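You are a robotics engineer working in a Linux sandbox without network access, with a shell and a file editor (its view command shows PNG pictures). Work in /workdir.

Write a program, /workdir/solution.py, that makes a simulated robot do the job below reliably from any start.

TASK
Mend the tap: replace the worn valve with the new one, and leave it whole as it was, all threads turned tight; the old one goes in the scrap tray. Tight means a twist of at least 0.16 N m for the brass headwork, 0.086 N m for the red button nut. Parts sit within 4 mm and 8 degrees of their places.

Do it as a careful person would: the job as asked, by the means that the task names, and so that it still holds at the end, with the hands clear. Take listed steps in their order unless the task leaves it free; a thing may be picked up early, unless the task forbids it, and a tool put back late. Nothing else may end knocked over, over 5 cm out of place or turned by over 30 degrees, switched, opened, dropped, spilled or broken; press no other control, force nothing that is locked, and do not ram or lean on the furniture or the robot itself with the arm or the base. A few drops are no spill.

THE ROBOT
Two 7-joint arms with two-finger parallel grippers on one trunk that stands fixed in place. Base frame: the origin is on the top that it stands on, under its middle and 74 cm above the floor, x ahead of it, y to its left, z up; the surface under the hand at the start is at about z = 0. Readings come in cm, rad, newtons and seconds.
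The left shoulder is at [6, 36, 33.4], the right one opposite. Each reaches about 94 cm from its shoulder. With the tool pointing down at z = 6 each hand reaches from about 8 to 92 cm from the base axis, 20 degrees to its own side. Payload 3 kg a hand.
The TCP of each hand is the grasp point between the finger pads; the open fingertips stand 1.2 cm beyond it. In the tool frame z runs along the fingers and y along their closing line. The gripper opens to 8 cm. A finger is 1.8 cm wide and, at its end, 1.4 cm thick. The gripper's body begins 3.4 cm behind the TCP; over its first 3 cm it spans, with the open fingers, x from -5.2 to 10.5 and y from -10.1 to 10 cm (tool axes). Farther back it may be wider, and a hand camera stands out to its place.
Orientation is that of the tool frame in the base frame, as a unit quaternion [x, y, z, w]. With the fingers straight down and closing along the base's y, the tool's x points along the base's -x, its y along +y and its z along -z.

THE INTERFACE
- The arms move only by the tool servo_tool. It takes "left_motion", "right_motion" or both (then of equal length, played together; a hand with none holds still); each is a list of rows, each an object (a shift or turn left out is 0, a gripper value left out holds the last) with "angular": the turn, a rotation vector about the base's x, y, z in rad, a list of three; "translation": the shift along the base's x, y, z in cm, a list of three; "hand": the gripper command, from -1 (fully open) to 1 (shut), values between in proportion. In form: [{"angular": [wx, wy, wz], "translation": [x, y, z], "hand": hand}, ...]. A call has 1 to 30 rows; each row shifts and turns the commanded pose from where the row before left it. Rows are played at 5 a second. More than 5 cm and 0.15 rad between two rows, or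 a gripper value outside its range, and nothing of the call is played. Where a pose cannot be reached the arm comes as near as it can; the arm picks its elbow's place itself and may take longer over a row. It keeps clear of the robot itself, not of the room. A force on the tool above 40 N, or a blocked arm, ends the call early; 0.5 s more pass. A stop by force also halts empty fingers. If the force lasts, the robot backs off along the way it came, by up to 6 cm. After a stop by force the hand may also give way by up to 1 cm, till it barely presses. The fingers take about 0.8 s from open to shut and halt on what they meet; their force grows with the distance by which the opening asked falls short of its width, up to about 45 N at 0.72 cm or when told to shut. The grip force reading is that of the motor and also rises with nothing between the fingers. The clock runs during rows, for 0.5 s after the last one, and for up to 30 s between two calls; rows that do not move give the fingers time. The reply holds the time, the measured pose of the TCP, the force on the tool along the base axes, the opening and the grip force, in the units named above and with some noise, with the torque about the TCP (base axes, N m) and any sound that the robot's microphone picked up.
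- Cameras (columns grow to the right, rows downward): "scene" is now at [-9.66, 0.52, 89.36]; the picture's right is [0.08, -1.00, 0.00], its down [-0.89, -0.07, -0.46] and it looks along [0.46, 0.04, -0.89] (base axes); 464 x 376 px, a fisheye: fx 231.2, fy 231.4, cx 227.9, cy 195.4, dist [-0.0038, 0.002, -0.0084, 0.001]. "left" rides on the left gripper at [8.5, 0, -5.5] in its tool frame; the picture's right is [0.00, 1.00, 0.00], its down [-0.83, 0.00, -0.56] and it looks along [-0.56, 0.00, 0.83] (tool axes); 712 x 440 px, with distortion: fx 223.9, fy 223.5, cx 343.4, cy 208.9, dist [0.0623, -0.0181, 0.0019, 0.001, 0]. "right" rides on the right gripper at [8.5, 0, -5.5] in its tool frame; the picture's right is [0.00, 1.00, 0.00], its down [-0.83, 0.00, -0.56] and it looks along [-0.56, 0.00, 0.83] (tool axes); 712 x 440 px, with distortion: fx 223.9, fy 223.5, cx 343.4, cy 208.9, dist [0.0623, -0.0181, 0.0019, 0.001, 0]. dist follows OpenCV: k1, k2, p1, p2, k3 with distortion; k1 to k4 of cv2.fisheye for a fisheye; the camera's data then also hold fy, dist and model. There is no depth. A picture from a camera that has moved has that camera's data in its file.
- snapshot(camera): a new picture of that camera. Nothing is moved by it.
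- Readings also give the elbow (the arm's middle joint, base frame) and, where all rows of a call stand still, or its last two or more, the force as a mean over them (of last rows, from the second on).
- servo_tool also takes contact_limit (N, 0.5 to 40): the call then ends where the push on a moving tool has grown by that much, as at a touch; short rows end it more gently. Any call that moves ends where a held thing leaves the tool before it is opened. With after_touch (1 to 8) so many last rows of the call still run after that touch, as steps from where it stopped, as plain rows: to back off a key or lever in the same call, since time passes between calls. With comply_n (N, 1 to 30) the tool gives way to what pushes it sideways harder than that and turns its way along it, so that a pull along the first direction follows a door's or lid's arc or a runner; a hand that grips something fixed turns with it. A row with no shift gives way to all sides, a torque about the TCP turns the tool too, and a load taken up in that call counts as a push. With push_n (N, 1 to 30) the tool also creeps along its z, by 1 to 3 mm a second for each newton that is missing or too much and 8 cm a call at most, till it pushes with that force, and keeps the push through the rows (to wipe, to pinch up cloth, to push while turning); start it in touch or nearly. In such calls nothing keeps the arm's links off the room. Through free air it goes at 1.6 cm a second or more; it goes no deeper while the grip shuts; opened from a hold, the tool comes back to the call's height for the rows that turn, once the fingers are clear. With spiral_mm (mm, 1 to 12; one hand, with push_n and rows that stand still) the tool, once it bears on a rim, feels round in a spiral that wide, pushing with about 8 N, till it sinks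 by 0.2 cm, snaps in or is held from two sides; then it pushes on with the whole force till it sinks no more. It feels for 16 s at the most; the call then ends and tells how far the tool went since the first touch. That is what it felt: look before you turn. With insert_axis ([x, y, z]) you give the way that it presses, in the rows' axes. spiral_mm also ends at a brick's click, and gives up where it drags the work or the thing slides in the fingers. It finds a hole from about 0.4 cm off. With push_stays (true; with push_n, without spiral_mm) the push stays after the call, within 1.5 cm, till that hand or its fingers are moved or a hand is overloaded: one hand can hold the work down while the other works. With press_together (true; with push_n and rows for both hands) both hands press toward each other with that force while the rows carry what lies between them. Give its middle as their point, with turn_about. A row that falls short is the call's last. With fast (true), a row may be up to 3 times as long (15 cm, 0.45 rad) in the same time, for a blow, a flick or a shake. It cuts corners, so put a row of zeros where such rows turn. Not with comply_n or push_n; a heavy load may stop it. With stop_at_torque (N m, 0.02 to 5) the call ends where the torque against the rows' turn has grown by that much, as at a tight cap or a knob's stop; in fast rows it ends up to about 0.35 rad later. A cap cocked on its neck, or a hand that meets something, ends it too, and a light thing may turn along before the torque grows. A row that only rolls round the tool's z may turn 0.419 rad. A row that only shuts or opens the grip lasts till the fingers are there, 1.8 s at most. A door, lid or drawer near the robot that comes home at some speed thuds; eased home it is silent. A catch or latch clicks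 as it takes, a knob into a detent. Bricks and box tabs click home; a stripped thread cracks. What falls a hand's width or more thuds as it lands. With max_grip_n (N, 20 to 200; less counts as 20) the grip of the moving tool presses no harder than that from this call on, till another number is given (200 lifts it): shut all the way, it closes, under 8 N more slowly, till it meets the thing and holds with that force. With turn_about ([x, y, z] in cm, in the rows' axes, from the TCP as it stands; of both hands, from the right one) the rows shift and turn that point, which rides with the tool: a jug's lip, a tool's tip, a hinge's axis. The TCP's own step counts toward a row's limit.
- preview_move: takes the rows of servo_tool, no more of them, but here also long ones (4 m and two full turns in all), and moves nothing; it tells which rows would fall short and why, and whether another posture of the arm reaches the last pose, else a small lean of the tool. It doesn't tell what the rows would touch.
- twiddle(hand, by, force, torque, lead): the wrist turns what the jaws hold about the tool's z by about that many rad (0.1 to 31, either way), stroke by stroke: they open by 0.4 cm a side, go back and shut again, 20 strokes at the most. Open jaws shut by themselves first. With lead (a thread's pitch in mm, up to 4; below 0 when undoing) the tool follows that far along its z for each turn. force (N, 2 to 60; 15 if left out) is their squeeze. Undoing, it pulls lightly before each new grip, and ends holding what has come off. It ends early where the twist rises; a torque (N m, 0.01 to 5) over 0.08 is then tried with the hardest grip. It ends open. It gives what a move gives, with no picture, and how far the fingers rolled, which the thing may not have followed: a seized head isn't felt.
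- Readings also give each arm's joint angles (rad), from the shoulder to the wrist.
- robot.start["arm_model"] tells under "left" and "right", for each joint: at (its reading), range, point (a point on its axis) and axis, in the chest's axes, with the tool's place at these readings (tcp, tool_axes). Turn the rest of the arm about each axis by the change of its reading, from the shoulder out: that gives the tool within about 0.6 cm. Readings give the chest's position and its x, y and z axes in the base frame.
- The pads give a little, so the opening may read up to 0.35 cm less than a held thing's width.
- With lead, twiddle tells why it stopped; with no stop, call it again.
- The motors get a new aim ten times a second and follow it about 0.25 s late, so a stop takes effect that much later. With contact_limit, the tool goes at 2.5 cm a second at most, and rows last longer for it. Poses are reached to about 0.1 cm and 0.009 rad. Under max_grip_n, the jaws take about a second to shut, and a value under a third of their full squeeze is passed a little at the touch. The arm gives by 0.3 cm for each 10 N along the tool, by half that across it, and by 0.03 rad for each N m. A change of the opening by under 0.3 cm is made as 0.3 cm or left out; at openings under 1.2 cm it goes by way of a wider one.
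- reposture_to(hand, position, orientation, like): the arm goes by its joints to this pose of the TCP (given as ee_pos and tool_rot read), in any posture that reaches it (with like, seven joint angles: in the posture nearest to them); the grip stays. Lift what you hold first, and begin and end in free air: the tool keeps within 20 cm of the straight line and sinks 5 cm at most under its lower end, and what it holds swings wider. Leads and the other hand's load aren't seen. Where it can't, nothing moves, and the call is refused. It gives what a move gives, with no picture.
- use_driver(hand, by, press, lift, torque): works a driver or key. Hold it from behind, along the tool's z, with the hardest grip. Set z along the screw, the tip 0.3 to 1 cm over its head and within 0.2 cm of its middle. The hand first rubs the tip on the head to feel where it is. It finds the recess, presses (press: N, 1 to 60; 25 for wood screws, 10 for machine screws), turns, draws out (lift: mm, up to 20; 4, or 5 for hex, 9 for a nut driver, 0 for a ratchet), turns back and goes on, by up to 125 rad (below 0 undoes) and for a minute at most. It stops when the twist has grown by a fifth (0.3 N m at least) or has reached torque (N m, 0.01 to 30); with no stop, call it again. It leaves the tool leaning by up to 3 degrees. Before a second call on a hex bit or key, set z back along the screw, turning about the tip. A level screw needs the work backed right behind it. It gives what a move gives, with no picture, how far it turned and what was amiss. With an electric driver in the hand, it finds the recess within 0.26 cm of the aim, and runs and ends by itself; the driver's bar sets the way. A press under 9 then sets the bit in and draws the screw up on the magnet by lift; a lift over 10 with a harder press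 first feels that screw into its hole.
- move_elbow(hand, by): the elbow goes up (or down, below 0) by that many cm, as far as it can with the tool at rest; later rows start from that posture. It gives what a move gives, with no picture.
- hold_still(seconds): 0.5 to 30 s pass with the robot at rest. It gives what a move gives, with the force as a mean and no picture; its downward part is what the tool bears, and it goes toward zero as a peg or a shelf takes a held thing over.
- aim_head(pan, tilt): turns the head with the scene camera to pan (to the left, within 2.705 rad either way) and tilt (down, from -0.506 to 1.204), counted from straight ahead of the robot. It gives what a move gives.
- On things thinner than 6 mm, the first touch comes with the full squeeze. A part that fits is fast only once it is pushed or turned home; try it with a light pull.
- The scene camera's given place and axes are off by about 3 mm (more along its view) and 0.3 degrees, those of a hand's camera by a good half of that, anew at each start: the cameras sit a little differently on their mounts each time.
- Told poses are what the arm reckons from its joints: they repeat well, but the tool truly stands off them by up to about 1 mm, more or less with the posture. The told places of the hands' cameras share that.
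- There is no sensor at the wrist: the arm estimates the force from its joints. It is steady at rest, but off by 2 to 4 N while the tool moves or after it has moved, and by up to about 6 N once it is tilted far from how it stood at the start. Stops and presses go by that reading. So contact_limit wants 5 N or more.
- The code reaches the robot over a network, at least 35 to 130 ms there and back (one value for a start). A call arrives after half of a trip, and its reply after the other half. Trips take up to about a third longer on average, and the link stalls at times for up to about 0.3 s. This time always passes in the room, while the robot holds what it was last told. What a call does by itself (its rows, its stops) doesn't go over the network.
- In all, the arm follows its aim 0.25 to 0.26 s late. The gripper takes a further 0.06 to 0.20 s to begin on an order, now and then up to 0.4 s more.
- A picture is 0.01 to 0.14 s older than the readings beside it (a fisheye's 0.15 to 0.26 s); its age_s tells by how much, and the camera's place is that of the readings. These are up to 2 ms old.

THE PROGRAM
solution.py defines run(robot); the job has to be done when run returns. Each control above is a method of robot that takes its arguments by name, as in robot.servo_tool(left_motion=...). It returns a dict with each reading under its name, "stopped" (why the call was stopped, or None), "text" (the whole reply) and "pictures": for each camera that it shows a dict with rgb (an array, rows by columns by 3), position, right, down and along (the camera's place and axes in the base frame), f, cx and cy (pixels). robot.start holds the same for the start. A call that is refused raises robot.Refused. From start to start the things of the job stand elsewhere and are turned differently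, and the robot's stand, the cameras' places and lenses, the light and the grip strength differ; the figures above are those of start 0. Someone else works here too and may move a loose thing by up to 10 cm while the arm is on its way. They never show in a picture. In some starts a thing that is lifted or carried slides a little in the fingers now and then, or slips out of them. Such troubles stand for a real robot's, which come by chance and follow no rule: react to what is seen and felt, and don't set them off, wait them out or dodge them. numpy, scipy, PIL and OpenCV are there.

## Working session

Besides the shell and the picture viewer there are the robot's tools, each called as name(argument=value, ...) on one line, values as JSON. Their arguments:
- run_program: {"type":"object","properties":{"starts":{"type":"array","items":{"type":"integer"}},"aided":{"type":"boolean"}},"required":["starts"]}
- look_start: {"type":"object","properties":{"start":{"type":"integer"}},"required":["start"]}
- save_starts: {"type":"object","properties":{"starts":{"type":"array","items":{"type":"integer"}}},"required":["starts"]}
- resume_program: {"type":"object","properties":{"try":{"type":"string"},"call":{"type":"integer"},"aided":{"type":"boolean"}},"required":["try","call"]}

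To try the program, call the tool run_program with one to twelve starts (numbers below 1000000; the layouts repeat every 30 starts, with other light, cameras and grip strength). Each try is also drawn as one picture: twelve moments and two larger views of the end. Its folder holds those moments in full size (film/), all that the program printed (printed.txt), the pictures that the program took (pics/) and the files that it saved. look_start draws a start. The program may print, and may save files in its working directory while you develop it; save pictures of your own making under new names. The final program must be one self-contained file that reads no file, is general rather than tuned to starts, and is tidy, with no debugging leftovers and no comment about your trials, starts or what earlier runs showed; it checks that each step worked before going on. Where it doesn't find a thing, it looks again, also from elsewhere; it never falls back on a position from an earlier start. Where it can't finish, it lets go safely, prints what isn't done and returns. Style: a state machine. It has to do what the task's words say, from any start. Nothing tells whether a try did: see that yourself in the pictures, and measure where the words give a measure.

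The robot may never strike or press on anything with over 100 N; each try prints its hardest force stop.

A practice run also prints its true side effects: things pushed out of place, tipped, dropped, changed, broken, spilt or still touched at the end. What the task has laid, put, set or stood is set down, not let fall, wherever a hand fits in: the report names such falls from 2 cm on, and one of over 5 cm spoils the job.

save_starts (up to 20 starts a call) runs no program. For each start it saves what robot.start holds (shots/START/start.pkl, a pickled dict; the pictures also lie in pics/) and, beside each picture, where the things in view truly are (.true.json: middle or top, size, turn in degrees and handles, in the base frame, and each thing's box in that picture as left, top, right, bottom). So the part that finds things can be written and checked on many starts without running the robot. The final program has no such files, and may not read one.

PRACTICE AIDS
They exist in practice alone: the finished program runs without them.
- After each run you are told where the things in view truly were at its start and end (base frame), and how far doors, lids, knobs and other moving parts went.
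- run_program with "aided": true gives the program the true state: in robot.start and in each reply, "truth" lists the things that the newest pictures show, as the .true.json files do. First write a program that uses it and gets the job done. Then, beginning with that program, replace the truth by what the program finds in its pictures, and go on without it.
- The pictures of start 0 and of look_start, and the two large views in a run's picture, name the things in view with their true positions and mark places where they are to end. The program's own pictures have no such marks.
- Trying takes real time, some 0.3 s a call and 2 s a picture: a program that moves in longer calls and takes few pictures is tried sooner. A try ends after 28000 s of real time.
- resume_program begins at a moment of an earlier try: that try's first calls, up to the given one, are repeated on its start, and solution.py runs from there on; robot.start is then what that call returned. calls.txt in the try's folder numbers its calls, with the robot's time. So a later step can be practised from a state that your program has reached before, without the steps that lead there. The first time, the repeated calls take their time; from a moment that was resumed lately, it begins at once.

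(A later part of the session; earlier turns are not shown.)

```bash
cd /workdir/runs; grep -v "^      " 025_start33/log.txt | cut -c1-190 | grep -v "first_in\|centre_tap\|LIFT" | head -120
```

```text
   0.0 SURVEY red button nut previews 0 cpu 1
  11.7 AIM red button nut previews 0 cpu 9
  40.2 TAKE red button nut previews 0 cpu 17
   check_tap [25.67, 16.04, 2.3] yaw 252 tilt 0 score 0.56 | true part [25.5, 15.9, 15.6] yaw -17.0 tilt 0
   feel foot-seat 0.11
  54.6 UNSCREW red button nut previews 0 cpu 17
 131.9 SET_DOWN red button nut previews 0 cpu 17
 152.2 TAKE cross handle previews 1 cpu 17
   see_on_tap [25.59, 16.01, 14.35] yaw 73 tilt 0 score 0.73 | true [25.5, 15.9, 14.4] yaw -17.0 tilt 0
   check_tap [25.59, 15.99, 2.3] yaw 252 tilt 0 score 0.56 | true part [25.5, 15.9, 14.4] yaw -17.0 tilt 0
   feel foot-seat 0.08
 171.0 SET_DOWN cross handle previews 2 cpu 17
 184.2 TAKE spindle collar previews 3 cpu 17
   check_tap [25.59, 15.99, 2.3] yaw 252 tilt 0 score 0.56 | true part [25.5, 15.9, 13.1] yaw -17.0 tilt 0
   feel foot-seat 0.04
 200.1 SET_DOWN spindle collar previews 3 cpu 18
 214.7 TAKE bell cover previews 4 cpu 18
   check_tap [25.59, 15.99, 2.3] yaw 252 tilt 0 score 0.56 | true part [25.5, 15.9, 11.0] yaw -17.0 tilt 0
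   feel foot-seat 0.1
 230.4 SET_DOWN bell cover previews 4 cpu 18
 244.0 TAKE brass headwork previews 5 cpu 18
   check_tap [25.59, 15.99, 2.3] yaw 252 tilt 0 score 0.56 | true part [25.5, 15.9, 12.3] yaw -17.0 tilt 0
   feel foot-seat 0.06
 264.8 UNSCREW brass headwork previews 5 cpu 18
 304.8 SET_DOWN brass headwork previews 5 cpu 18
 326.1 TAKE worn valve previews 6 cpu 18
   check_tap [25.6, 16.0, 2.3] yaw 252 tilt 0 score 0.56 | true part [25.5, 15.9, 9.8] yaw -17.0 tilt 0
   feel foot-seat 0.06
 341.2 SET_DOWN worn valve previews 6 cpu 18
 356.4 FIND worn valve previews 8 cpu 19
   examine [36.2, -16.4] -> [36.31, -16.28, 2.05] yaw 0 tilt 0 score 0.79 | true [36.2, -16.3, 2.1] yaw -17.0 tilt 0
 359.0 FIND new valve previews 9 cpu 19
   examine [27.9, 30.3] -> [27.79, 30.89, 1.65] yaw 7 tilt 0 score 0.91 | true [27.7, 30.8, 1.7] yaw 120.0 tilt 0
 365.9 PICK new valve previews 10 cpu 20
 380.2 FIT new valve previews 12 cpu 20
   check_tap [25.6, 16.0, 2.3] yaw 252 tilt 0 score 0.56 | true part [25.5, 15.9, 13.8] yaw 122.0 tilt 0
 410.2 CHECK new valve previews 14 cpu 20
   feel foot-seat 0.06
 419.3 FIND brass headwork previews 14 cpu 21
   examine [48.7, -13.0] -> [48.63, -12.98, 3.35] yaw 152 tilt 0 score 0.58 | true [48.6, -13.0, 3.3] yaw -30.0 tilt 0
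 421.4 PICK brass headwork previews 15 cpu 21
 436.1 FIT brass headwork previews 17 cpu 22
   check_tap [25.6, 16.0, 2.3] yaw 252 tilt 0 score 0.56 | true part [25.5, 16.0, 15.9] yaw 167.0 tilt 0
 449.9 SCREW brass headwork previews 19 cpu 22
 486.8 TIGHTEN brass headwork previews 19 cpu 22
   check_tap [25.6, 16.0, 2.3] yaw 252 tilt 0 score 0.56 | true part [25.5, 15.9, 12.3] yaw -133.0 tilt 0
   feel foot-seat 0.1
   check_tap [25.8, 15.7, 2.3] yaw 253 tilt 0 score 0.47 | true part [25.5, 15.9, 12.3] yaw 173.0 tilt 0
   feel foot-seat 0.06
   check_tap [25.8, 15.7, 2.3] yaw 253 tilt 0 score 0.47 | true part [25.5, 15.9, 12.3] yaw 173.0 tilt 0
   feel foot-seat 0.06
   check_tap [25.8, 15.7, 2.3] yaw 253 tilt 0 score 0.47 | true part [25.5, 15.9, 12.3] yaw 172.0 tilt 0
   feel foot-seat 0.08
   TROUBLE in tighten : it does not get tight
 663.3 RECOVER brass headwork previews 19 cpu 23
   check_tap [25.8, 15.7, 2.3] yaw 253 tilt 0 score 0.47 | true part [25.5, 15.9, 12.3] yaw 172.0 tilt 0
 667.2 TAKE brass headwork previews 19 cpu 23
   check_tap [25.52, 15.95, 2.3] yaw 252 tilt 0 score 0.59 | true part [25.5, 15.9, 12.3] yaw 172.0 tilt 0
   feel foot-seat 0.08
 681.1 UNSCREW brass headwork previews 19 cpu 23
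 720.7 SET_DOWN brass headwork previews 19 cpu 23
 740.3 FIND brass headwork previews 20 cpu 23
   examine [48.7, -14.0] -> [48.79, -13.86, 3.35] yaw 149 tilt 0 score 0.56 | true [48.6, -14.0, 3.3] yaw 150.0 tilt 0
 742.8 PICK brass headwork previews 21 cpu 24
 756.8 FIT brass headwork previews 23 cpu 24
   check_tap [25.56, 16.0, 2.3] yaw 252 tilt 0 score 0.59 | true part [25.4, 16.0, 15.9] yaw -105.0 tilt 1
 768.1 SCREW brass headwork previews 25 cpu 25
 806.6 TIGHTEN brass headwork previews 25 cpu 25
   check_tap [25.74, 16.35, 2.3] yaw 253 tilt 0 score 0.57 | true part [25.5, 15.9, 12.3] yaw -35.0 tilt 0
   feel foot-seat 0.13
 847.0 CHECK brass headwork previews 25 cpu 25
   feel foot-seat 0.09
   see_on_tap [25.74, 16.02, 12.25] yaw 84 tilt 0 score 0.46 | true [25.5, 15.9, 12.3] yaw -94.0 tilt 0
 853.6 FIND bell cover previews 26 cpu 25
   examine [28.7, -2.0] -> [28.81, -1.87, 1.5] yaw 1 tilt 0 score 0.80 | true [28.7, -2.0, 1.5] yaw -17.0 tilt 0
 857.1 PICK bell cover previews 27 cpu 26
 870.5 FIT bell cover previews 29 cpu 27
   check_tap [25.74, 16.35, 2.3] yaw 253 tilt 0 score 0.57 | true part [25.8, 16.2, 18.0] yaw -16.0 tilt 0
 895.7 CHECK bell cover previews 31 cpu 27
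   feel foot-seat 1.34
   TROUBLE in check : it sits too high
 900.1 RECOVER bell cover previews 31 cpu 27
   check_tap [25.74, 16.35, 2.3] yaw 253 tilt 0 score 0.57 | true part [25.5, 16.0, 11.0] yaw -17.0 tilt 0
 903.9 TAKE bell cover previews 31 cpu 27
   check_tap [25.74, 16.35, 2.3] yaw 253 tilt 0 score 0.57 | true part [25.5, 16.0, 11.0] yaw -17.0 tilt 0
   feel foot-seat 0.11
 918.0 SET_DOWN bell cover previews 31 cpu 27
 932.9 FIND bell cover previews 32 cpu 27
   examine [28.7, -2.0] -> [28.51, -1.79, 1.5] yaw 0 tilt 0 score 0.59 | true [28.3, -1.9, 1.5] yaw -48.0 tilt 0
 934.8 PICK bell cover previews 33 cpu 28
 948.3 FIT bell cover previews 35 cpu 28
   check_tap [25.74, 16.35, 2.3] yaw 253 tilt 0 score 0.57 | true part [25.7, 16.3, 18.1] yaw -49.0 tilt 0
 970.2 CHECK bell cover previews 37 cpu 29
   feel foot-seat 0.11
 976.6 FIND spindle collar previews 37 cpu 29
   examine [40.7, 19.0] -> [40.69, 19.07, 0.6] yaw 0 tilt 0 score 0.67 | true [40.6, 19.0, 0.6] yaw 13.0 tilt 0
 980.8 PICK spindle collar previews 38 cpu 29
 992.4 FIT spindle collar previews 39 cpu 29
   check_tap [25.87, 15.81, 2.3] yaw 252 tilt 0 score 0.46 | true part [25.6, 16.3, 17.2] yaw 12.0 tilt 0
1011.8 CHECK spindle collar previews 41 cpu 29
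   feel foot-seat 0.08
1016.5 FIND cross handle previews 41 cpu 29
   examine [36.7, 4.0] -> [36.72, 4.0, 0.65] yaw 73 tilt 0 score 0.70 | true [36.6, 3.9, 0.7] yaw -17.0 tilt 0
1019.9 PICK cross handle previews 42 cpu 30
1030.6 FIT cross handle previews 43 cpu 30
   check_tap [25.87, 15.81, 2.3] yaw 252 tilt 0 score 0.46 | true part [25.7, 15.8, 17.2] yaw -5.0 tilt 0
1047.1 CHECK cross handle previews 45 cpu 30
   feel foot-seat 0.11
1052.7 FIND red button nut previews 45 cpu 30
   examine [39.7, 13.0] -> [39.87, 12.99, 0.6] yaw 1 tilt 0 score 1.11 | true [39.7, 13.0, 0.6] yaw 95.0 tilt 0
1056.1 PICK red button nut previews 46 cpu 30
1066.7 FIT red button nut previews 47 cpu 31
   check_tap [25.62, 16.08, 2.3] yaw 252 tilt 0 score 0.53 | true part [25.8, 15.7, 17.2] yaw 169.0 tilt 0
1074.8 SCREW red button nut previews 49 cpu 31
1150.4 TIGHTEN red button nut previews 49 cpu 31
   check_tap [25.62, 16.08, 2.3] yaw 252 tilt 0 score 0.53 | true part [25.5, 15.9, 15.6] yaw -123.0 tilt 0
   feel foot-seat -0.18
1172.7 CHECK red button nut previews 49 cpu 31
   feel foot-seat -0.08
1177.5 FIND worn valve previews 49 cpu 31
```

```bash
cd /workdir; ls dev dev/s runs | head -120; cat dev/mk2.sh; wc -l dev/s/*
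```

```text
dev:
arm.py
base.py
cam.py
e1.py
e10.py
e11.py
e12.py
e13.py
e14.py
e15.py
e16.py
e17.py
e18.py
e2.py
e3.py
e4.py
e5.py
e6.py
e7.py
e8.py
e9.py
j1.py
j2.py
lib0.py
lib1.py
match.py
mk.sh
mk2.sh
mont.py
pk.py
s
shapes.py
t_cal.py
t_fit.py
t_grip.py
t_look.py
t_post.py
t_prof.py
t_sur.py
t_wide.py
view.py

dev/s:
a_arm.py
b_see.py
c_things.py
d_room.py
e_job.py
z_dev.py

runs:
003_start0
004_start0
005_start0
006_start0
007_start0
008_start0
008_start3
009_start0
010_start0
011_start0
012_start0
013_start0
014_start0
015_start0
016_start0
017_start2
018_start14
019_start14
020_start14
021_start14
022_start1
022_start10
022_start17
022_start23
022_start3
022_start7
023_start0
023_start2
023_start26
023_start28
023_start29
023_start8
024_start3
025_start33
025_start40
025_start44
#!/bin/bash
cd /workdir/dev/s; cat a_arm.py b_see.py c_things.py d_room.py e_job.py "$@" > /workdir/solution.py; python3 -m py_compile /workdir/solution.py && wc -l /workdir/solution.py
  157 dev/s/a_arm.py
  156 dev/s/b_see.py
  183 dev/s/c_things.py
  179 dev/s/d_room.py
  611 dev/s/e_job.py
   74 dev/s/z_dev.py
 1360 total
```

```bash
cd /workdir; cat dev/s/a_arm.py dev/s/b_see.py
```

```text
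"""Mends the tap with the right hand: strips it, puts the worn valve in the scrap tray, and builds
it up again round the new valve. Lengths are in cm, angles in rad, all in the base frame."""

import math
from collections import Counter
from dataclasses import dataclass, replace
from itertools import product

import cv2
import numpy as np
from scipy.ndimage import map_coordinates
from scipy.optimize import least_squares, minimize
from scipy.spatial.transform import Rotation

TURN = 2 * math.pi
QUARTER = math.pi / 2


class Trouble(Exception):
    """A step did not work out."""


def wrap(angle, period=TURN):
    return (angle + period / 2) % period - period / 2


def heading(yaw):
    return np.array([math.cos(yaw), math.sin(yaw)])


def point(xy, z):
    return np.array([xy[0], xy[1], z], float)


def distance(one, other):
    """The distance between two places, seen from above."""
    return math.hypot(one[0] - other[0], one[1] - other[1])


# --------------------------------------------------------------------------------------------------
# The arm
# --------------------------------------------------------------------------------------------------

SHOULDER = {'left': np.array([6.0, 36.0]), 'right': np.array([6.0, -36.0])}
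FINGERS_DOWN = Rotation.from_quat([0, 1, 0, 0])
TIP = 1.2


def orientation(yaw, lean=0.0):
    return Rotation.from_euler('yz', [-lean, yaw]) * FINGERS_DOWN


@dataclass
class Pose:
    """The TCP, the hand's yaw (the camera trails along it) and its lean (below 0: the camera goes up)."""
    pos: np.ndarray
    yaw: float
    lean: float = 0.0

    @property
    def rot(self):
        return orientation(self.yaw, self.lean)

    def at(self, z):
        return replace(self, pos=point(self.pos, z))

    def way_to(self, other, count):
        return [Pose(self.pos + share * (other.pos - self.pos), self.yaw + share * (other.yaw - self.yaw),
                     self.lean + share * (other.lean - self.lean)) for share in np.arange(1, count + 1) / count]


class Arm:
    """Moves one hand, and keeps track of the pose that it was last told."""

    def __init__(self, robot, side):
        self.robot, self.side, self.reading = robot, side, robot.start
        self.adopt()

    @property
    def measured(self):
        return np.array(self.reading[self.side + '_ee_pos'], float)

    @property
    def width(self):
        return float(self.reading[self.side + '_grip_width'])

    @property
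    def joints(self):
        return np.array(self.reading[self.side + '_joint angles'], float)

    def bearing(self, xy):
        away = xy[:2] - SHOULDER[self.side]
        return math.atan2(away[1], away[0])

    def yaw_range(self, xy):
        """The yaws that the right wrist can take with the hand over xy."""
        return self.bearing(xy) - 1.75, self.bearing(xy) + 3.25

    def adopt(self):
        """Take the measured pose as the one that was told."""
        self.rot = Rotation.from_quat(self.reading[self.side + '_tool_rot'])
        _, closing, along = self.rot.as_matrix().T
        rough = self.bearing(self.measured) + self.joints[6] * (1 if self.side == 'left' else -1)
        yaw = rough + wrap(math.atan2(-closing[0], closing[1]) - rough)
        lean = math.atan2(along[:2] @ heading(yaw), -along[2])
        self.pose = Pose(self.measured, yaw, lean if abs(lean) > 0.04 else 0.0)

    def play(self, rows, **options):
        for first in range(0, len(rows), 30):
            self.reading = self.robot.servo_tool(**{self.side + '_motion': rows[first:first + 30]}, **options)
            if self.reading['stopped']:
                self.adopt()
                return False
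        return True

    def follow(self, aim, count, rolling=False, width=None, **options):
        """Play evenly spaced rows to a pose, each rounded so that the rounding does not add up."""
        rows, at, rot = [], self.pose.pos, self.rot
        for pose in self.pose.way_to(aim, count):
            wanted = self.rot * Rotation.from_euler('z', self.pose.yaw - pose.yaw) if rolling else pose.rot
            shift, turn = np.round(pose.pos - at, 2), np.round((wanted * rot.inv()).as_rotvec(), 3)
            rows.append({'translation': shift.tolist(), 'angular': turn.tolist()})
            at, rot = at + shift, Rotation.from_rotvec(turn) * rot
        if width is not None:
            rows[0]['hand'] = float(1 - width / 4)
        if not self.play(rows, **options):
            return False
        self.pose, self.rot = replace(aim, pos=point(at, self.measured[2]) if 'push_n' in options else at), rot
        return True

    def move(self, aim, step=3.5, **options):
        """Go straight to a pose. Tells whether nothing stopped the hand."""
        turn = math.hypot(aim.yaw - self.pose.yaw, aim.lean - self.pose.lean) + (self.pose.rot * self.rot.inv()).magnitude()
        count = max(1, math.ceil(np.linalg.norm(aim.pos - self.pose.pos) / step), math.ceil(turn / 0.135))
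        return self.follow(aim, count, **options)

    def roll(self, yaw, rise=0.0, step=0.4, **options):
        """Turn the upright hand about its own axis. Tells whether nothing stopped it."""
        count = max(1, math.ceil(abs(yaw - self.pose.yaw) / step))
        return self.follow(Pose(self.pose.pos + [0, 0, rise], yaw), count, rolling=True, **options)

    def open(self, width):
        self.play([{'hand': float(1 - width / 4)}])

    def shut(self, force):
        self.play([{'hand': 1.0}], max_grip_n=force)

    def use(self, control, **arguments):
        """Call one of the robot's own routines, and go on from where it leaves the hand."""
        self.reading = control(hand=self.side, **arguments)
        self.adopt()

    def reaches(self, poses):
        """Whether the hand can go through these poses one after the other."""
        rows = [{'translation': (after.pos - before.pos).tolist(), 'angular': (after.rot * before.rot.inv()).as_rotvec().tolist()}
                for before, after in zip([self.pose, *poses], poses)]
        return 'every row is in reach' in self.robot.preview_move(**{self.side + '_motion': rows})['text']


# --------------------------------------------------------------------------------------------------
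# Seeing. A picture of the hand camera is redrawn as the plan of a level plane. Things are found by
# laying the outline that they would have on the edges in that plan.
# --------------------------------------------------------------------------------------------------

class View:
    """A picture of the hand camera, put right by the error of the camera's told place.

    The error is a shift and a turn in the camera's own axes, then a shift along the base's x and y."""

    def __init__(self, picture, error):
        self.picture = picture
        told = np.array([picture['right'], picture['down'], picture['along']], float).T
        self.origin = np.asarray(picture['position'], float) + told @ error[:3] + point(error[6:], 0)
        self.axes = told @ Rotation.from_rotvec(error[3:6]).as_matrix()

    def pixels(self, points):
        """Where points show in the picture, and whether they do so clear of the fingers."""
        picture = self.picture
        k1, k2, p1, p2, k3 = picture['dist']
        local = (points - self.origin) @ self.axes
        depth = np.maximum(local[..., 2], 1e-3)
        x, y = local[..., 0] / depth, local[..., 1] / depth
        square = np.minimum(x * x + y * y, 4.0)
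        gain = 1 + square * (k1 + square * (k2 + square * k3))
        u = picture['cx'] + picture['f'] * (x * gain + 2 * p1 * x * y + p2 * (square + 2 * x * x))
        v = picture['cy'] + picture['fy'] * (y * gain + 2 * p2 * x * y + p1 * (square + 2 * y * y))
        rows, columns = picture['rgb'].shape[:2]
        return u, v, (square < 3.3) & (y < 0.24) & (u > 1) & (u < columns - 2) & (v > 1) & (v < rows - 2)

    def cast(self, points, z):
        """Where the rays from the camera through the points meet the level z."""
        rays = points - self.origin
        return self.origin[:2] + rays[..., :2] * (z - self.origin[2]) / rays[..., 2:]


class Plan:
    """A view redrawn on a level square round a middle. Its rows go along x, its columns along y."""

    def __init__(self, view, middle, half, cell):
        self.view, self.z, self.cell, self.corner = view, middle[2], cell, middle[:2] - half
        steps = np.arange(round(2 * half / cell) + 1) * cell
        self.xy = self.corner + np.stack(np.meshgrid(steps, steps, indexing='ij'), -1)
        points = np.dstack([self.xy, np.full(self.xy.shape[:2], self.z)])
        u, v, self.seen = view.pixels(points)
        cells_a_pixel = np.linalg.norm(points - view.origin, axis=-1) / view.picture['f'] / cell
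        blur = max(0.7, 0.5 / cells_a_pixel[len(steps) // 2, len(steps) // 2])
        smooth = cv2.GaussianBlur(np.asarray(view.picture['rgb'], np.float32), (0, 0), blur)
        rgb = cv2.remap(smooth, np.float32(u), np.float32(v), cv2.INTER_CUBIC, borderMode=cv2.BORDER_REPLICATE)
        self.tone = np.log(rgb.clip(0, 255) + 12)
        scale = np.float32(np.maximum(cells_a_pixel, 1) * self.seen / 8)[..., None]
        along_x, along_y = (cv2.Sobel(self.tone, cv2.CV_32F, *order) * scale for order in ((0, 1), (1, 0)))
        self.steepness = np.sqrt(np.mean(along_x ** 2 + along_y ** 2, -1))
        slopes = np.dstack([np.mean(along_x ** 2 - along_y ** 2, -1), np.mean(2 * along_x * along_y, -1)])
        self.edges, self.ridges = (slopes / (self.steepness ** 2 + full ** 2)[..., None] for full in (0.03, 0.15))

    def tint(self, mix):
        """A mix of red over green and green over blue, which does not change with the brightness."""
        return np.float32(-np.diff(self.tone, axis=-1) @ mix * self.seen)

    def sample(self, field, points):
        """The values of a field on this plan where the points show."""
        return map_coordinates(field, ((self.view.cast(points, self.z) - self.corner) / self.cell).T, order=1)

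    def wanted(self, outline):
        """The edge value that each stroke of an outline calls for, weighted by its length."""
        run = np.diff(self.view.cast(outline, self.z), axis=1)[:, 0]
        length, doubled = np.linalg.norm(run, axis=1), 2 * np.arctan2(run[:, 1], run[:, 0])
        return -np.stack([np.cos(doubled), np.sin(doubled)], 1) * (length / length.sum())[:, None]

    def score(self, outline, sharp=False):
        """How well the edges follow an outline, from about 0 to 1. Sharp favours their steepest line."""
        field, wanted = self.ridges if sharp else self.edges, self.wanted(outline)
        return float(sum(self.sample(field[..., k], outline.mean(1)) @ wanted[:, k] for k in (0, 1)))

    def slide(self, outline, cells):
        """The scores of an outline shifted by up to so many cells either way."""
        places = np.round((self.view.cast(outline.mean(1), self.z) - self.corner) / self.cell).astype(int)
        low, size = places.min(0), np.ptp(places, axis=0) + 1
        stencil = np.zeros((*size, 2), np.float32)
        np.add.at(stencil, tuple((places - low).T), self.wanted(outline))
        crop = np.float32([[1, 0, cells - low[1]], [0, 1, cells - low[0]]])
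        window = cv2.warpAffine(self.edges, crop, tuple(int(n) for n in size[::-1] + 2 * cells))
        return cv2.matchTemplate(window, stencil, cv2.TM_CCORR)


RED, ORANGE, BRASS = (1.0, -1.5), (1.0, 0.3), (-1.2, 1.0)


@dataclass
class Place:
    """A thing's middle, its yaw, how far its axis tilts towards that yaw, and how well it showed."""
    middle: np.ndarray
    yaw: float = 0.0
    tilt: float = 0.0
    score: float = 0.0

    @property
    def xy(self):
        return self.middle[:2]

    @property
    def rot(self):
        return Rotation.from_euler('yz', [self.tilt, self.yaw])

    def put(self, points):
        """Points given in the thing's own axes, in the base frame."""
        return points @ self.rot.as_matrix().T + self.middle


def match(plans, shape, guess, reach, yaws=(0.0,)):
    """Where within reach of a guess, and at which of the yaws, a shape lies best on the edges."""
    cell = plans[0].cell
    cells, place = math.ceil(reach / cell), replace(guess, score=-math.inf)
    for yaw in yaws:
        scores = sum(plan.slide(shape.outline(replace(guess, yaw=yaw), plan.view.origin), cells) for plan in plans)
        if scores.max() > place.score:
            shift = (np.array(np.unravel_index(scores.argmax(), scores.shape)) - cells) * cell
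            place = Place(guess.middle + point(shift, 0), yaw, guess.tilt, scores.max())

    def fit(change, sharp=True):
        moved = Place(place.middle + point(change, 0), change[2])
        return np.mean([plan.score(moved.put(outline), sharp) for plan, outline in zip(plans, outlines)])

    simplex = np.vstack([np.zeros(3), np.diag([2 * cell, 2 * cell, 0.04])])
    for _ in range(2):
        outlines = [shape.outline(place, plan.view.origin) - place.middle for plan in plans]
        best = minimize(lambda change: -fit(change), simplex[0], method='Nelder-Mead',
                        options={'initial_simplex': simplex, 'xatol': 0.005, 'fatol': 0.002}).x
        place = Place(place.middle + point(best, 0), place.yaw + best[2], place.tilt, fit(best, False))
    return place


def locate(views, shape, guess, reach, yaws=(0.0,), cell=0.25):
    """Match a shape in views."""
    return match([Plan(view, guess.middle, reach + shape.span, cell) for view in views], shape, guess, reach, yaws)


def patch(views, mix, middle, half, size, allowed=lambda xy: True):
    """The middle of the patch of that size in which the views show most of a tint, and how much that is."""
    plans = [Plan(view, middle, half, size / 9) for view in views]
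    votes = sum(cv2.GaussianBlur(plan.tint(mix).clip(0, 1), (0, 0), 2.5) for plan in plans) * allowed(plans[0].xy)
    return point(plans[0].xy.reshape(-1, 2)[votes.argmax()], middle[2]), votes.max()


def oddities(view, before, middle, half):
    """The places where small things stand out from their surroundings and from an earlier view, if any."""
    plan = Plan(view, middle, half, 0.16)
    earlier = Plan(before, middle, half, 0.16) if before else None
    tone = 40 * (plan.tone - earlier.tone + 3 if earlier else plan.tone)
    odd = np.abs(tone - cv2.medianBlur(np.uint8(tone.clip(0, 255)), 31)).max(-1) / 40
    odd = cv2.GaussianBlur(np.float32(odd * plan.seen * (earlier.seen if earlier else 1)), (0, 0), 4)
    peaks = (odd == cv2.dilate(odd, np.ones((13, 13)))) & (odd > 0.07)
    return plan.xy[peaks][np.argsort(-odd[peaks])]
```

```bash
cd /workdir; cat dev/s/c_things.py dev/s/d_room.py
```

```text
# --------------------------------------------------------------------------------------------------
# The things of the job
# --------------------------------------------------------------------------------------------------

def strokes(lines, spacing):
    """Lines through points, cut into short strokes: an array by stroke, end and axis."""
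    pieces = []
    for line in map(np.array, lines):
        for start, end in zip(line, line[1:]):
            points = np.linspace(start, end, int(np.linalg.norm(end - start) / spacing) + 2)
            pieces.append(np.stack([points[:-1], points[1:]], 1))
    return np.concatenate(pieces)


def ring(z, radius, sides=24):
    """A closed line round the upright axis; the radius is that of the circle inside it."""
    angles = (2 * np.arange(sides + 1) + 1) * math.pi / sides
    radius /= math.cos(math.pi / sides)
    return np.stack([radius * np.cos(angles), radius * np.sin(angles), np.full(sides + 1, z)], 1)


def rectangle(length, width):
    return ring(0, 0.5, 4) * [length, width, 1]


class Drawing:
    """A thing that is known by a few lines."""

    def __init__(self, *lines, spacing=0.4):
        self.lines = strokes(lines, spacing)
        self.span = 1 + np.linalg.norm(self.lines[..., :2], axis=-1).max() + 2 * self.lines[..., 2].max()

    def outline(self, place, eye):
        return place.put(self.lines)


class Solid:
    """A turned part: its rims from the foot up, as (height, radius) or (height, radius, sides), further
    lines on it, the tilts at which it can rest, and the turn after which it looks the same again."""

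    def __init__(self, rims, marks=(), tilts=(0.0,), symmetry=0.0):
        self.heights, self.radii = np.array([rim[:2] for rim in rims]).T
        self.height, self.tilts, self.symmetry = self.heights[-1], tilts, symmetry
        self.lines = strokes([*(ring(*rim) for rim in rims), *marks], 0.15)
        self.radius = np.linalg.norm(self.lines[..., :2], axis=-1).max()
        self.span = 1 + self.radius + self.height / 2
        self.half = np.array([0, 0, self.height / 2])

    def rest(self, tilt):
        """How high its middle lies over what it rests on."""
        points = self.lines[:, 0] - self.half
        return float(np.max(np.hypot(points[:, 0], points[:, 1]) * math.sin(tilt) - points[:, 2] * math.cos(tilt)))

    def outline(self, place, eye):
        """The rims, marks and flanks that can be seen from the eye."""
        eye = place.rot.inv().apply(eye - place.middle) + self.half
        lines = [self.lines]
        for h0, r0, h1, r1 in zip(self.heights, self.radii, self.heights[1:], self.radii[1:]):
            graze = (r0 + (r1 - r0) / max(h1 - h0, 1e-3) * (eye[2] - h0)) / max(math.hypot(*eye[:2]), 1e-3)
            if h1 - h0 > 0.1 and abs(graze) < 1:
                sides = math.atan2(eye[1], eye[0]) + np.array([-1, 1]) * math.acos(graze)
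                lines.append(strokes([[point(r0 * heading(side), h0), point(r1 * heading(side), h1)] for side in sides], 0.15))
        lines = np.concatenate(lines)
        rays = eye - lines.mean(1)
        probes = lines.mean(1) + np.geomspace(0.08, 6, 24)[:, None, None] * rays / np.linalg.norm(rays, axis=1)[:, None]
        inside = np.hypot(probes[..., 0], probes[..., 1]) < np.interp(probes[..., 2], self.heights, self.radii, 0, 0) - 0.02
        return place.put(lines[~inside.any(0)] - self.half)

    def evidence(self, plans, place):
        """What speaks for or against a place, besides the outline."""
        return 0.0


class Nut(Solid):
    """The nut tells which way up it is by its red button."""

    def evidence(self, plans, place):
        button, axis = place.put(ring(0, 0.4) + self.half), place.rot.apply([0, 0, 1])
        reds = [np.mean(plan.sample(plan.tint(RED), button) > 0.25) for plan in plans
                if axis @ (plan.view.origin - place.middle) > 0.25 * np.linalg.norm(plan.view.origin - place.middle)]
        return 0.5 * (np.mean(reds) - 0.5) if reds else 0.0


class Handle(Solid):
    """The handle tells which way up it is by the seams in the underside of its hub."""
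    SEAMS = strokes([[[0.45 * x, y, -0.65], [0.9 * x, y, -0.65]] for x in (-1, 1) for y in (-0.54, -0.34, 0.34, 0.54)], 0.1)

    def evidence(self, plans, place):
        if place.tilt == 0:
            return 0.0
        return max(np.mean([plan.score(replace(place, yaw=place.yaw + turn).put(self.SEAMS)) for plan in plans])
                   for turn in (0, QUARTER)) - 0.15


@dataclass(eq=False)
class Part:
    """A part of the tap. Its heights count from its foot."""
    name: str
    shape: Solid
    seat: float             # the level of its foot on the tap
    entry: float            # the level of its foot where it may first meet the tap
    grip: float             # the TCP's height on it when it is held upright
    width: float            # the opening then
    opening: float          # the opening that passes over it
    side_grip: tuple        # the height at which it is held when it has fallen over, and the opening then
    shoulder: tuple         # the height of a face that the fingertips can feel on the tap, and the opening for that
    turns: int = 0          # of its thread
    pitch: float = 0.0
    torque: float = 0.0     # to tighten it with, in N m

    @property
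    def mouth(self):
        """The level of its foot when it stands loose on the tap."""
        return self.seat + self.turns * self.pitch


SPOKE = np.array([[0.97, 0.45, 0.65], [1.6, 0.45, 0.65], [2.3, 0.65, 0.65], [2.72, 0.55, 0.65], [2.9, 0.25, 0.65]])
SPOKES = [Place(np.zeros(3), k * QUARTER).put(np.vstack([SPOKE, SPOKE[::-1] * [1, -1, 1]])) for k in range(4)]

NUT = Part('red button nut',
           Nut([(0, 0.68), (0.22, 0.9), (1.1, 0.9), (1.2, 0.73)], [ring(0, 0.3)], (0, QUARTER, math.pi)),
           seat=15.0, entry=15.6, grip=1.42, width=1.8, opening=2.9, side_grip=(0.6, 1.8), shoulder=(1.2, 0.0),
           turns=6, pitch=0.095, torque=0.13)
HANDLE = Part('cross handle',
              Handle([(0, 0.96, 4), (1.3, 0.96, 4)], [*SPOKES, ring(0, 0.37, 4), ring(1.3, 0.37, 4)], (0, math.pi), QUARTER),
              seat=13.7, entry=15.6, grip=1.38, width=2.9, opening=6.0, side_grip=(0.65, 5.7), shoulder=(1.3, 1.3))
COLLAR = Part('spindle collar',
              Solid([(0, 1.02), (1.2, 1.02)], [ring(0, 0.62), ring(1.2, 0.62)], (0, QUARTER)),
              seat=12.5, entry=15.6, grip=1.4, width=2.0, opening=3.2, side_grip=(0.6, 2.0), shoulder=(1.2, 1.4))
COVER = Part('bell cover',
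             Solid([(0, 2.05), (1.75, 2.05), (2.5, 1.7), (3.0, 0.62)], [ring(0, 1.7)], (0, QUARTER, 2.0, math.pi)),
             seat=9.5, entry=13.4, grip=2.8, width=4.0, opening=5.4, side_grip=(1.1, 4.0), shoulder=(2.95, 1.6))
HEADWORK = Part('brass headwork',
                Solid([(0, 1.1), (0.6, 1.1), (0.6, 1.3, 6), (2.2, 1.3, 6), (2.2, 0.87), (2.8, 0.87), (2.8, 0.52), (4.8, 0.52),
                       (4.8, 0.32, 4), (6.05, 0.32, 4), (6.05, 0.22), (6.7, 0.22)], (), (0, 1.815), math.pi),
                seat=8.9, entry=11.4, grip=3.6, width=1.75, opening=3.5, side_grip=(4.2, 1.0), shoulder=(2.2, 2.2),
                turns=3, pitch=0.2, torque=0.22)
NEW_VALVE = Part('new valve',
                 Solid([(0, 1.05), (0.6, 1.05), (0.6, 0.3), (3.3, 0.3)], (), (0, 1.87)),
                 seat=8.1, entry=9.5, grip=2.9, width=0.55, opening=2.4, side_grip=(2.4, 0.55), shoulder=(3.3, 0.0))
WORN_VALVE = replace(NEW_VALVE, name='worn valve')
MENDED = [NEW_VALVE, HEADWORK, COVER, COLLAR, HANDLE, NUT]

BUTTON = Drawing(ring(0, 0.73), spacing=0.1)
PLATE = Drawing(rectangle(16, 14) + [1.5, 0, 0])
TRAY = Drawing(rectangle(12, 13))
BOARD = Drawing(rectangle(10, 10))
TUB = Drawing(rectangle(23, 30))
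LEAFLET = Drawing([[8, -21, 15], [0, -21, 0], [0, 21, 0], [8, 21, 15]])
BUTTON_TOP, BODY_TOP, PLATE_TOP, TRAY_RIM, TRAY_FLOOR, BOARD_TOP, TUB_RIM = 16.2, 9.5, 2.3, 2.5, 0.4, 0.9, 9.0


def find_button(views, near, reach):
    """The red button on the whole tap, or None."""
    middle, redness = patch(views, RED, point(near, BUTTON_TOP), reach, 1.3)
    return locate(views, BUTTON, Place(middle), 0.4, cell=0.05) if redness > 0.3 else None


def fit_camera(sightings):
    """The tap's axis and the camera's error that best explain the button's places in uncorrected views."""
    def misses(unknowns):
        button, error = point(unknowns, BUTTON_TOP), np.append(unknowns[2:], [0, 0])
        pixels = [np.subtract(View(view.picture, error).pixels(button)[:2], view.pixels(place.middle)[:2])
                  for view, place in sightings]
        return np.append(np.ravel(pixels) / 0.6, unknowns[2:] / np.repeat([0.17, 0.003], 3))

    unknowns = least_squares(misses, np.append(sightings[-1][1].xy, np.zeros(6)), loss='soft_l1', f_scale=2.0).x
    return unknowns[:2], np.append(unknowns[2:], [0, 0])


def find_part(views, shape, xy, floors, reach, cell=0.05, tilts=None):
    """The likeliest place and posture of a part that rests near xy on one of these levels."""
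    found = []
    for floor, tilt in product(floors, tilts or shape.tilts):
        guess = Place(point(xy, floor + shape.rest(tilt)), 0.0, tilt)
        plans = [Plan(view, guess.middle, reach + shape.span, cell) for view in views]
        lying = 0 < tilt < math.pi
        for yaws in np.arange(0, TURN, TURN / 48).reshape(2, -1) if lying else [np.arange(0, shape.symmetry + 0.01, 0.1)]:
            place = match(plans, shape, guess, reach, yaws)
            found.append(replace(place, score=place.score + shape.evidence(plans, place)))
    return max(found, key=lambda place: place.score)


# --------------------------------------------------------------------------------------------------
# The room: what stands where, and how low the hand may go
# --------------------------------------------------------------------------------------------------

def lattice(*spans, spacing=1.7):
    """Points that fill a box, given by its spans along x, y and z."""
    steps = [np.linspace(low, high, math.ceil(abs(high - low) / spacing) + 1) for low, high in spans]
    return np.stack(np.meshgrid(*steps), -1).reshape(-1, 3)


HAND = np.vstack([lattice((-2, 2), (-10.2, 10.2), (-3.4, -11.5)), lattice((-5.3, -3), (-1.8, 1.8), (-4.6, -8.1)),
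                  lattice((7.6, 10.1), (-1.8, 1.8), (-4.9, -6)), lattice((3, 11.2), (-1.8, 1.8), (-6.7, -9.5)),
                  lattice((-4, 4), (-4, 4), (-10, -25), spacing=2.7)])
FINGER = np.vstack([lattice((-0.9, 0.9), (0, 1.4), (TIP, -1.5), spacing=0.5), lattice((-1, 1), (1, 2.6), (-1.6, -3.4), spacing=0.8)])
WRIST = lattice((-5, 5), (-5, 5), (-5, 5), spacing=2.5)
LOOSE_TOP = 7.0
TUB_TOP = 11.5


@dataclass
class Block:
    """An upright box on the table. With a slope, its top rises from its near side."""
    xy: np.ndarray
    yaw: float
    length: float
    width: float
    top: float
    slope: float = 1e4

    def local(self, points):
        return (points[..., :2] - self.xy) @ np.stack([heading(self.yaw), heading(self.yaw + QUARTER)], 1)

    def gap(self, points):
        """How far outside it the points are, seen from above; below 0 inside."""
        beyond = np.abs(self.local(points)) - [self.length / 2, self.width / 2]
        return np.linalg.norm(np.maximum(beyond, 0), axis=-1) + np.minimum(beyond.max(-1), 0)

    def height(self, points, margin):
        ramp = self.slope * (self.local(points)[..., 0] + self.length / 2 + margin)
        return np.where(self.gap(points) < margin, np.minimum(self.top, ramp), 0.0)


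@dataclass
class Hold:
    """How a part sits in the hand: its middle and axis in the tool frame, and its yaw less the hand's."""
    part: Part
    middle: np.ndarray
    axis: np.ndarray
    spin: float
    width: float

    @classmethod
    def of(cls, part, place, pose, width):
        back = pose.rot.inv()
        return cls(part, back.apply(place.middle - pose.pos), back.apply(place.rot.apply([0, 0, 1])), place.yaw - pose.yaw, width)

    def place(self, pose):
        axis = pose.rot.apply(self.axis)
        tilt = math.acos(np.clip(axis[2], -1, 1))
        yaw = math.atan2(axis[1], axis[0]) if math.sin(tilt) > 0.1 else pose.yaw + self.spin
        return Place(pose.pos + pose.rot.apply(self.middle), yaw, tilt)

    def pose(self, xy, floor, yaw, lean):
        """The pose of the hand at which the part rests on a level at xy."""
        place = self.place(Pose(np.zeros(3), yaw, lean))
        return Pose(point(xy, floor + self.part.shape.rest(place.tilt)) - place.middle, yaw, lean)


class Room:
    """What is known of the things on the table."""

    def __init__(self):
        self.tap = self.tray = self.board = self.tub = self.leaflet = None
        self.stack = [WORN_VALVE, *MENDED[1:]]
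        self.loose = {}
        self.bare = np.zeros((0, 2))

    def see_tray(self, views, near, reach):
        """Find the scrap tray by its colour and its rim. Tells whether it showed."""
        away_from_tub = (lambda xy: self.tub_block().gap(xy) > 6) if self.tub else (lambda xy: True)
        middle, _ = patch(views, ORANGE, point(near, TRAY_RIM), reach, 9.0, away_from_tub)
        tray = locate(views, TRAY, Place(middle), 4.0, np.arange(0, math.pi, 0.06), cell=0.15)
        if tray.score > 0.25:
            self.tray = tray
        return tray.score > 0.25

    def see_rest(self, views):
        """Find the spares board, the things that stand in the way, and the bare table."""
        def find(shape, middle, reach, yaws):
            place = locate(views, shape, Place(np.array(middle, float)), reach, yaws)
            place = locate(views, shape, place, 4.0, place.yaw + np.linspace(-0.06, 0.06, 7))
            return place if place.score > 0.25 else None

        self.board = find(BOARD, [35, 5, BOARD_TOP], 45, np.arange(0, QUARTER, 0.06))
        self.tub = find(TUB, [50, 0, TUB_RIM], 35, np.arange(0, math.pi, 0.03))
        self.leaflet = find(LEAFLET, [45, 40, 0], 25, np.arange(-0.6, 0.6, 0.02))
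        plans = [Plan(view, point(self.tap.xy, 0), 55, 0.5) for view in views]
        near = np.linalg.norm(plans[0].xy - self.tap.xy, axis=-1) < 25
        table = np.zeros(near.shape, bool)
        for plan in plans:
            smooth = cv2.erode(np.uint8((plan.steepness < 0.02) & plan.seen), np.ones((2, 2)))
            labels = cv2.connectedComponents(smooth, connectivity=4)[1]
            table |= labels == np.bincount(labels[near & (smooth > 0)], minlength=2)[1:].argmax() + 1
        table = cv2.morphologyEx(np.uint8(table), cv2.MORPH_CLOSE, np.ones((3, 3)))
        self.bare = plans[0].xy[::2, ::2][cv2.distanceTransform(table, cv2.DIST_L2, 3)[::2, ::2] > 8]

    def tub_block(self):
        return Block(self.tub.xy, self.tub.yaw, 23.5, 30.5, TUB_TOP)

    def tray_block(self):
        return Block(self.tray.xy, self.tray.yaw, 12, 13, TRAY_FLOOR)

    def floors(self):
        """The blocks that a part can rest on."""
        floors = [Block(self.tap.xy + 1.5 * heading(self.tap.yaw), self.tap.yaw, 16, 14, PLATE_TOP)]
        if self.tray:
            floors.append(self.tray_block())
        if self.board:
            floors.append(Block(self.board.xy, self.board.yaw, 10, 10, BOARD_TOP))
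        return floors

    def levels(self, xy):
        """The levels that a part at xy may rest on; near an edge there are two."""
        return sorted({max(float(floor.height(xy, margin)) for floor in self.floors()) for margin in (-0.8, 0.8)})

    def blocks(self, without=None):
        tap, top = self.tap, max([BODY_TOP] + [part.seat + part.shape.height for part in self.stack])
        across = 6.0 if HANDLE in self.stack else 4.4
        blocks = [*self.floors(), Block(tap.xy, tap.yaw, across, across, top),
                  Block(tap.xy + 4 * heading(tap.yaw), tap.yaw, 8, 2.6, BODY_TOP)]
        if self.tray:
            for yaw, (out, width) in zip(self.tray.yaw + QUARTER * np.arange(4), [(5.85, 13), (6.35, 12)] * 2):
                blocks.append(Block(self.tray.xy + out * heading(yaw), yaw, 0.7, width, TRAY_RIM))
        if self.tub:
            blocks.append(self.tub_block())
        if self.leaflet:
            blocks.append(Block(self.leaflet.xy + 9.7 * heading(self.leaflet.yaw), self.leaflet.yaw, 19.4, 43, 27, 1.9))
        for part, place in self.loose.items():
            if part is not without:
                shape = part.shape
                length = 2 * shape.rest(abs(QUARTER - place.tilt))
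                blocks.append(Block(place.xy, place.yaw, length, 2 * shape.radius, place.middle[2] + shape.rest(place.tilt)))
        return blocks

    def lowest(self, pose, opening, floor=0.0, margin=0.3, without=None, hold=None):
        """The lowest level of the TCP at which the hand is clear of the blocks and of a level floor."""
        rot, inward = pose.rot, (SHOULDER['right'] - pose.pos[:2]) / distance(pose.pos, SHOULDER['right'])
        leaning = rot * orientation(pose.yaw).inv()
        body = np.vstack([rot.apply(HAND), leaning.apply(point(8.8 * inward, 21)) + WRIST])
        finger = FINGER + [0, opening / 2, 0]
        fingers = rot.apply(np.vstack([finger, finger * [1, -1, 1]]))
        groups = [(body, margin + 0.7, 0.3), (fingers, margin, 0.08)]
        if hold:
            shape = hold.part.shape
            groups.append((hold.place(pose).put(shape.lines[::3, 0] - shape.half) - pose.pos, margin + 0.7, 0.3))
        blocks = [block for block in self.blocks(without) if block.gap(pose.pos) < 32]
        return max(np.max(np.max([block.height(points + pose.pos, around) for block in blocks], 0, initial=floor) + over - points[:, 2])
                   for points, around, over in groups)

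    def free_spots(self, part):
        """Places on the bare table with room for a part and for the hand round it, the nearest to the tap first."""
        spots = self.bare[np.abs(np.linalg.norm(self.bare - SHOULDER['right'], axis=1) - 48) < 18]
        for base in (np.zeros(2), SHOULDER['left']):
            spots = spots[np.linalg.norm(spots - base, axis=1) > 25]
        for block in self.blocks(without=part):
            spots = spots[block.gap(spots) > (10.5 if block.top > 4.2 else 3.2 + part.shape.radius)]
        return spots[np.argsort(np.linalg.norm(spots - self.tap.xy, axis=1))]

    def in_tray(self, part):
        return part in self.loose and self.tray_block().gap(self.loose[part].xy) < -0.8

    def could_lie_at(self, xy, part, view):
        """Whether something that shows at xy could be this part: no other part, and not hidden behind a block."""
        if any(other is not part and distance(xy, place.xy) < other.shape.span for other, place in self.loose.items()):
            return False
        ray = np.linspace(point(xy, PLATE_TOP + 0.5), view.origin, 40)
        return all(np.all(block.height(ray, 0.3) < ray[:, 2]) for block in self.blocks(without=part))
```

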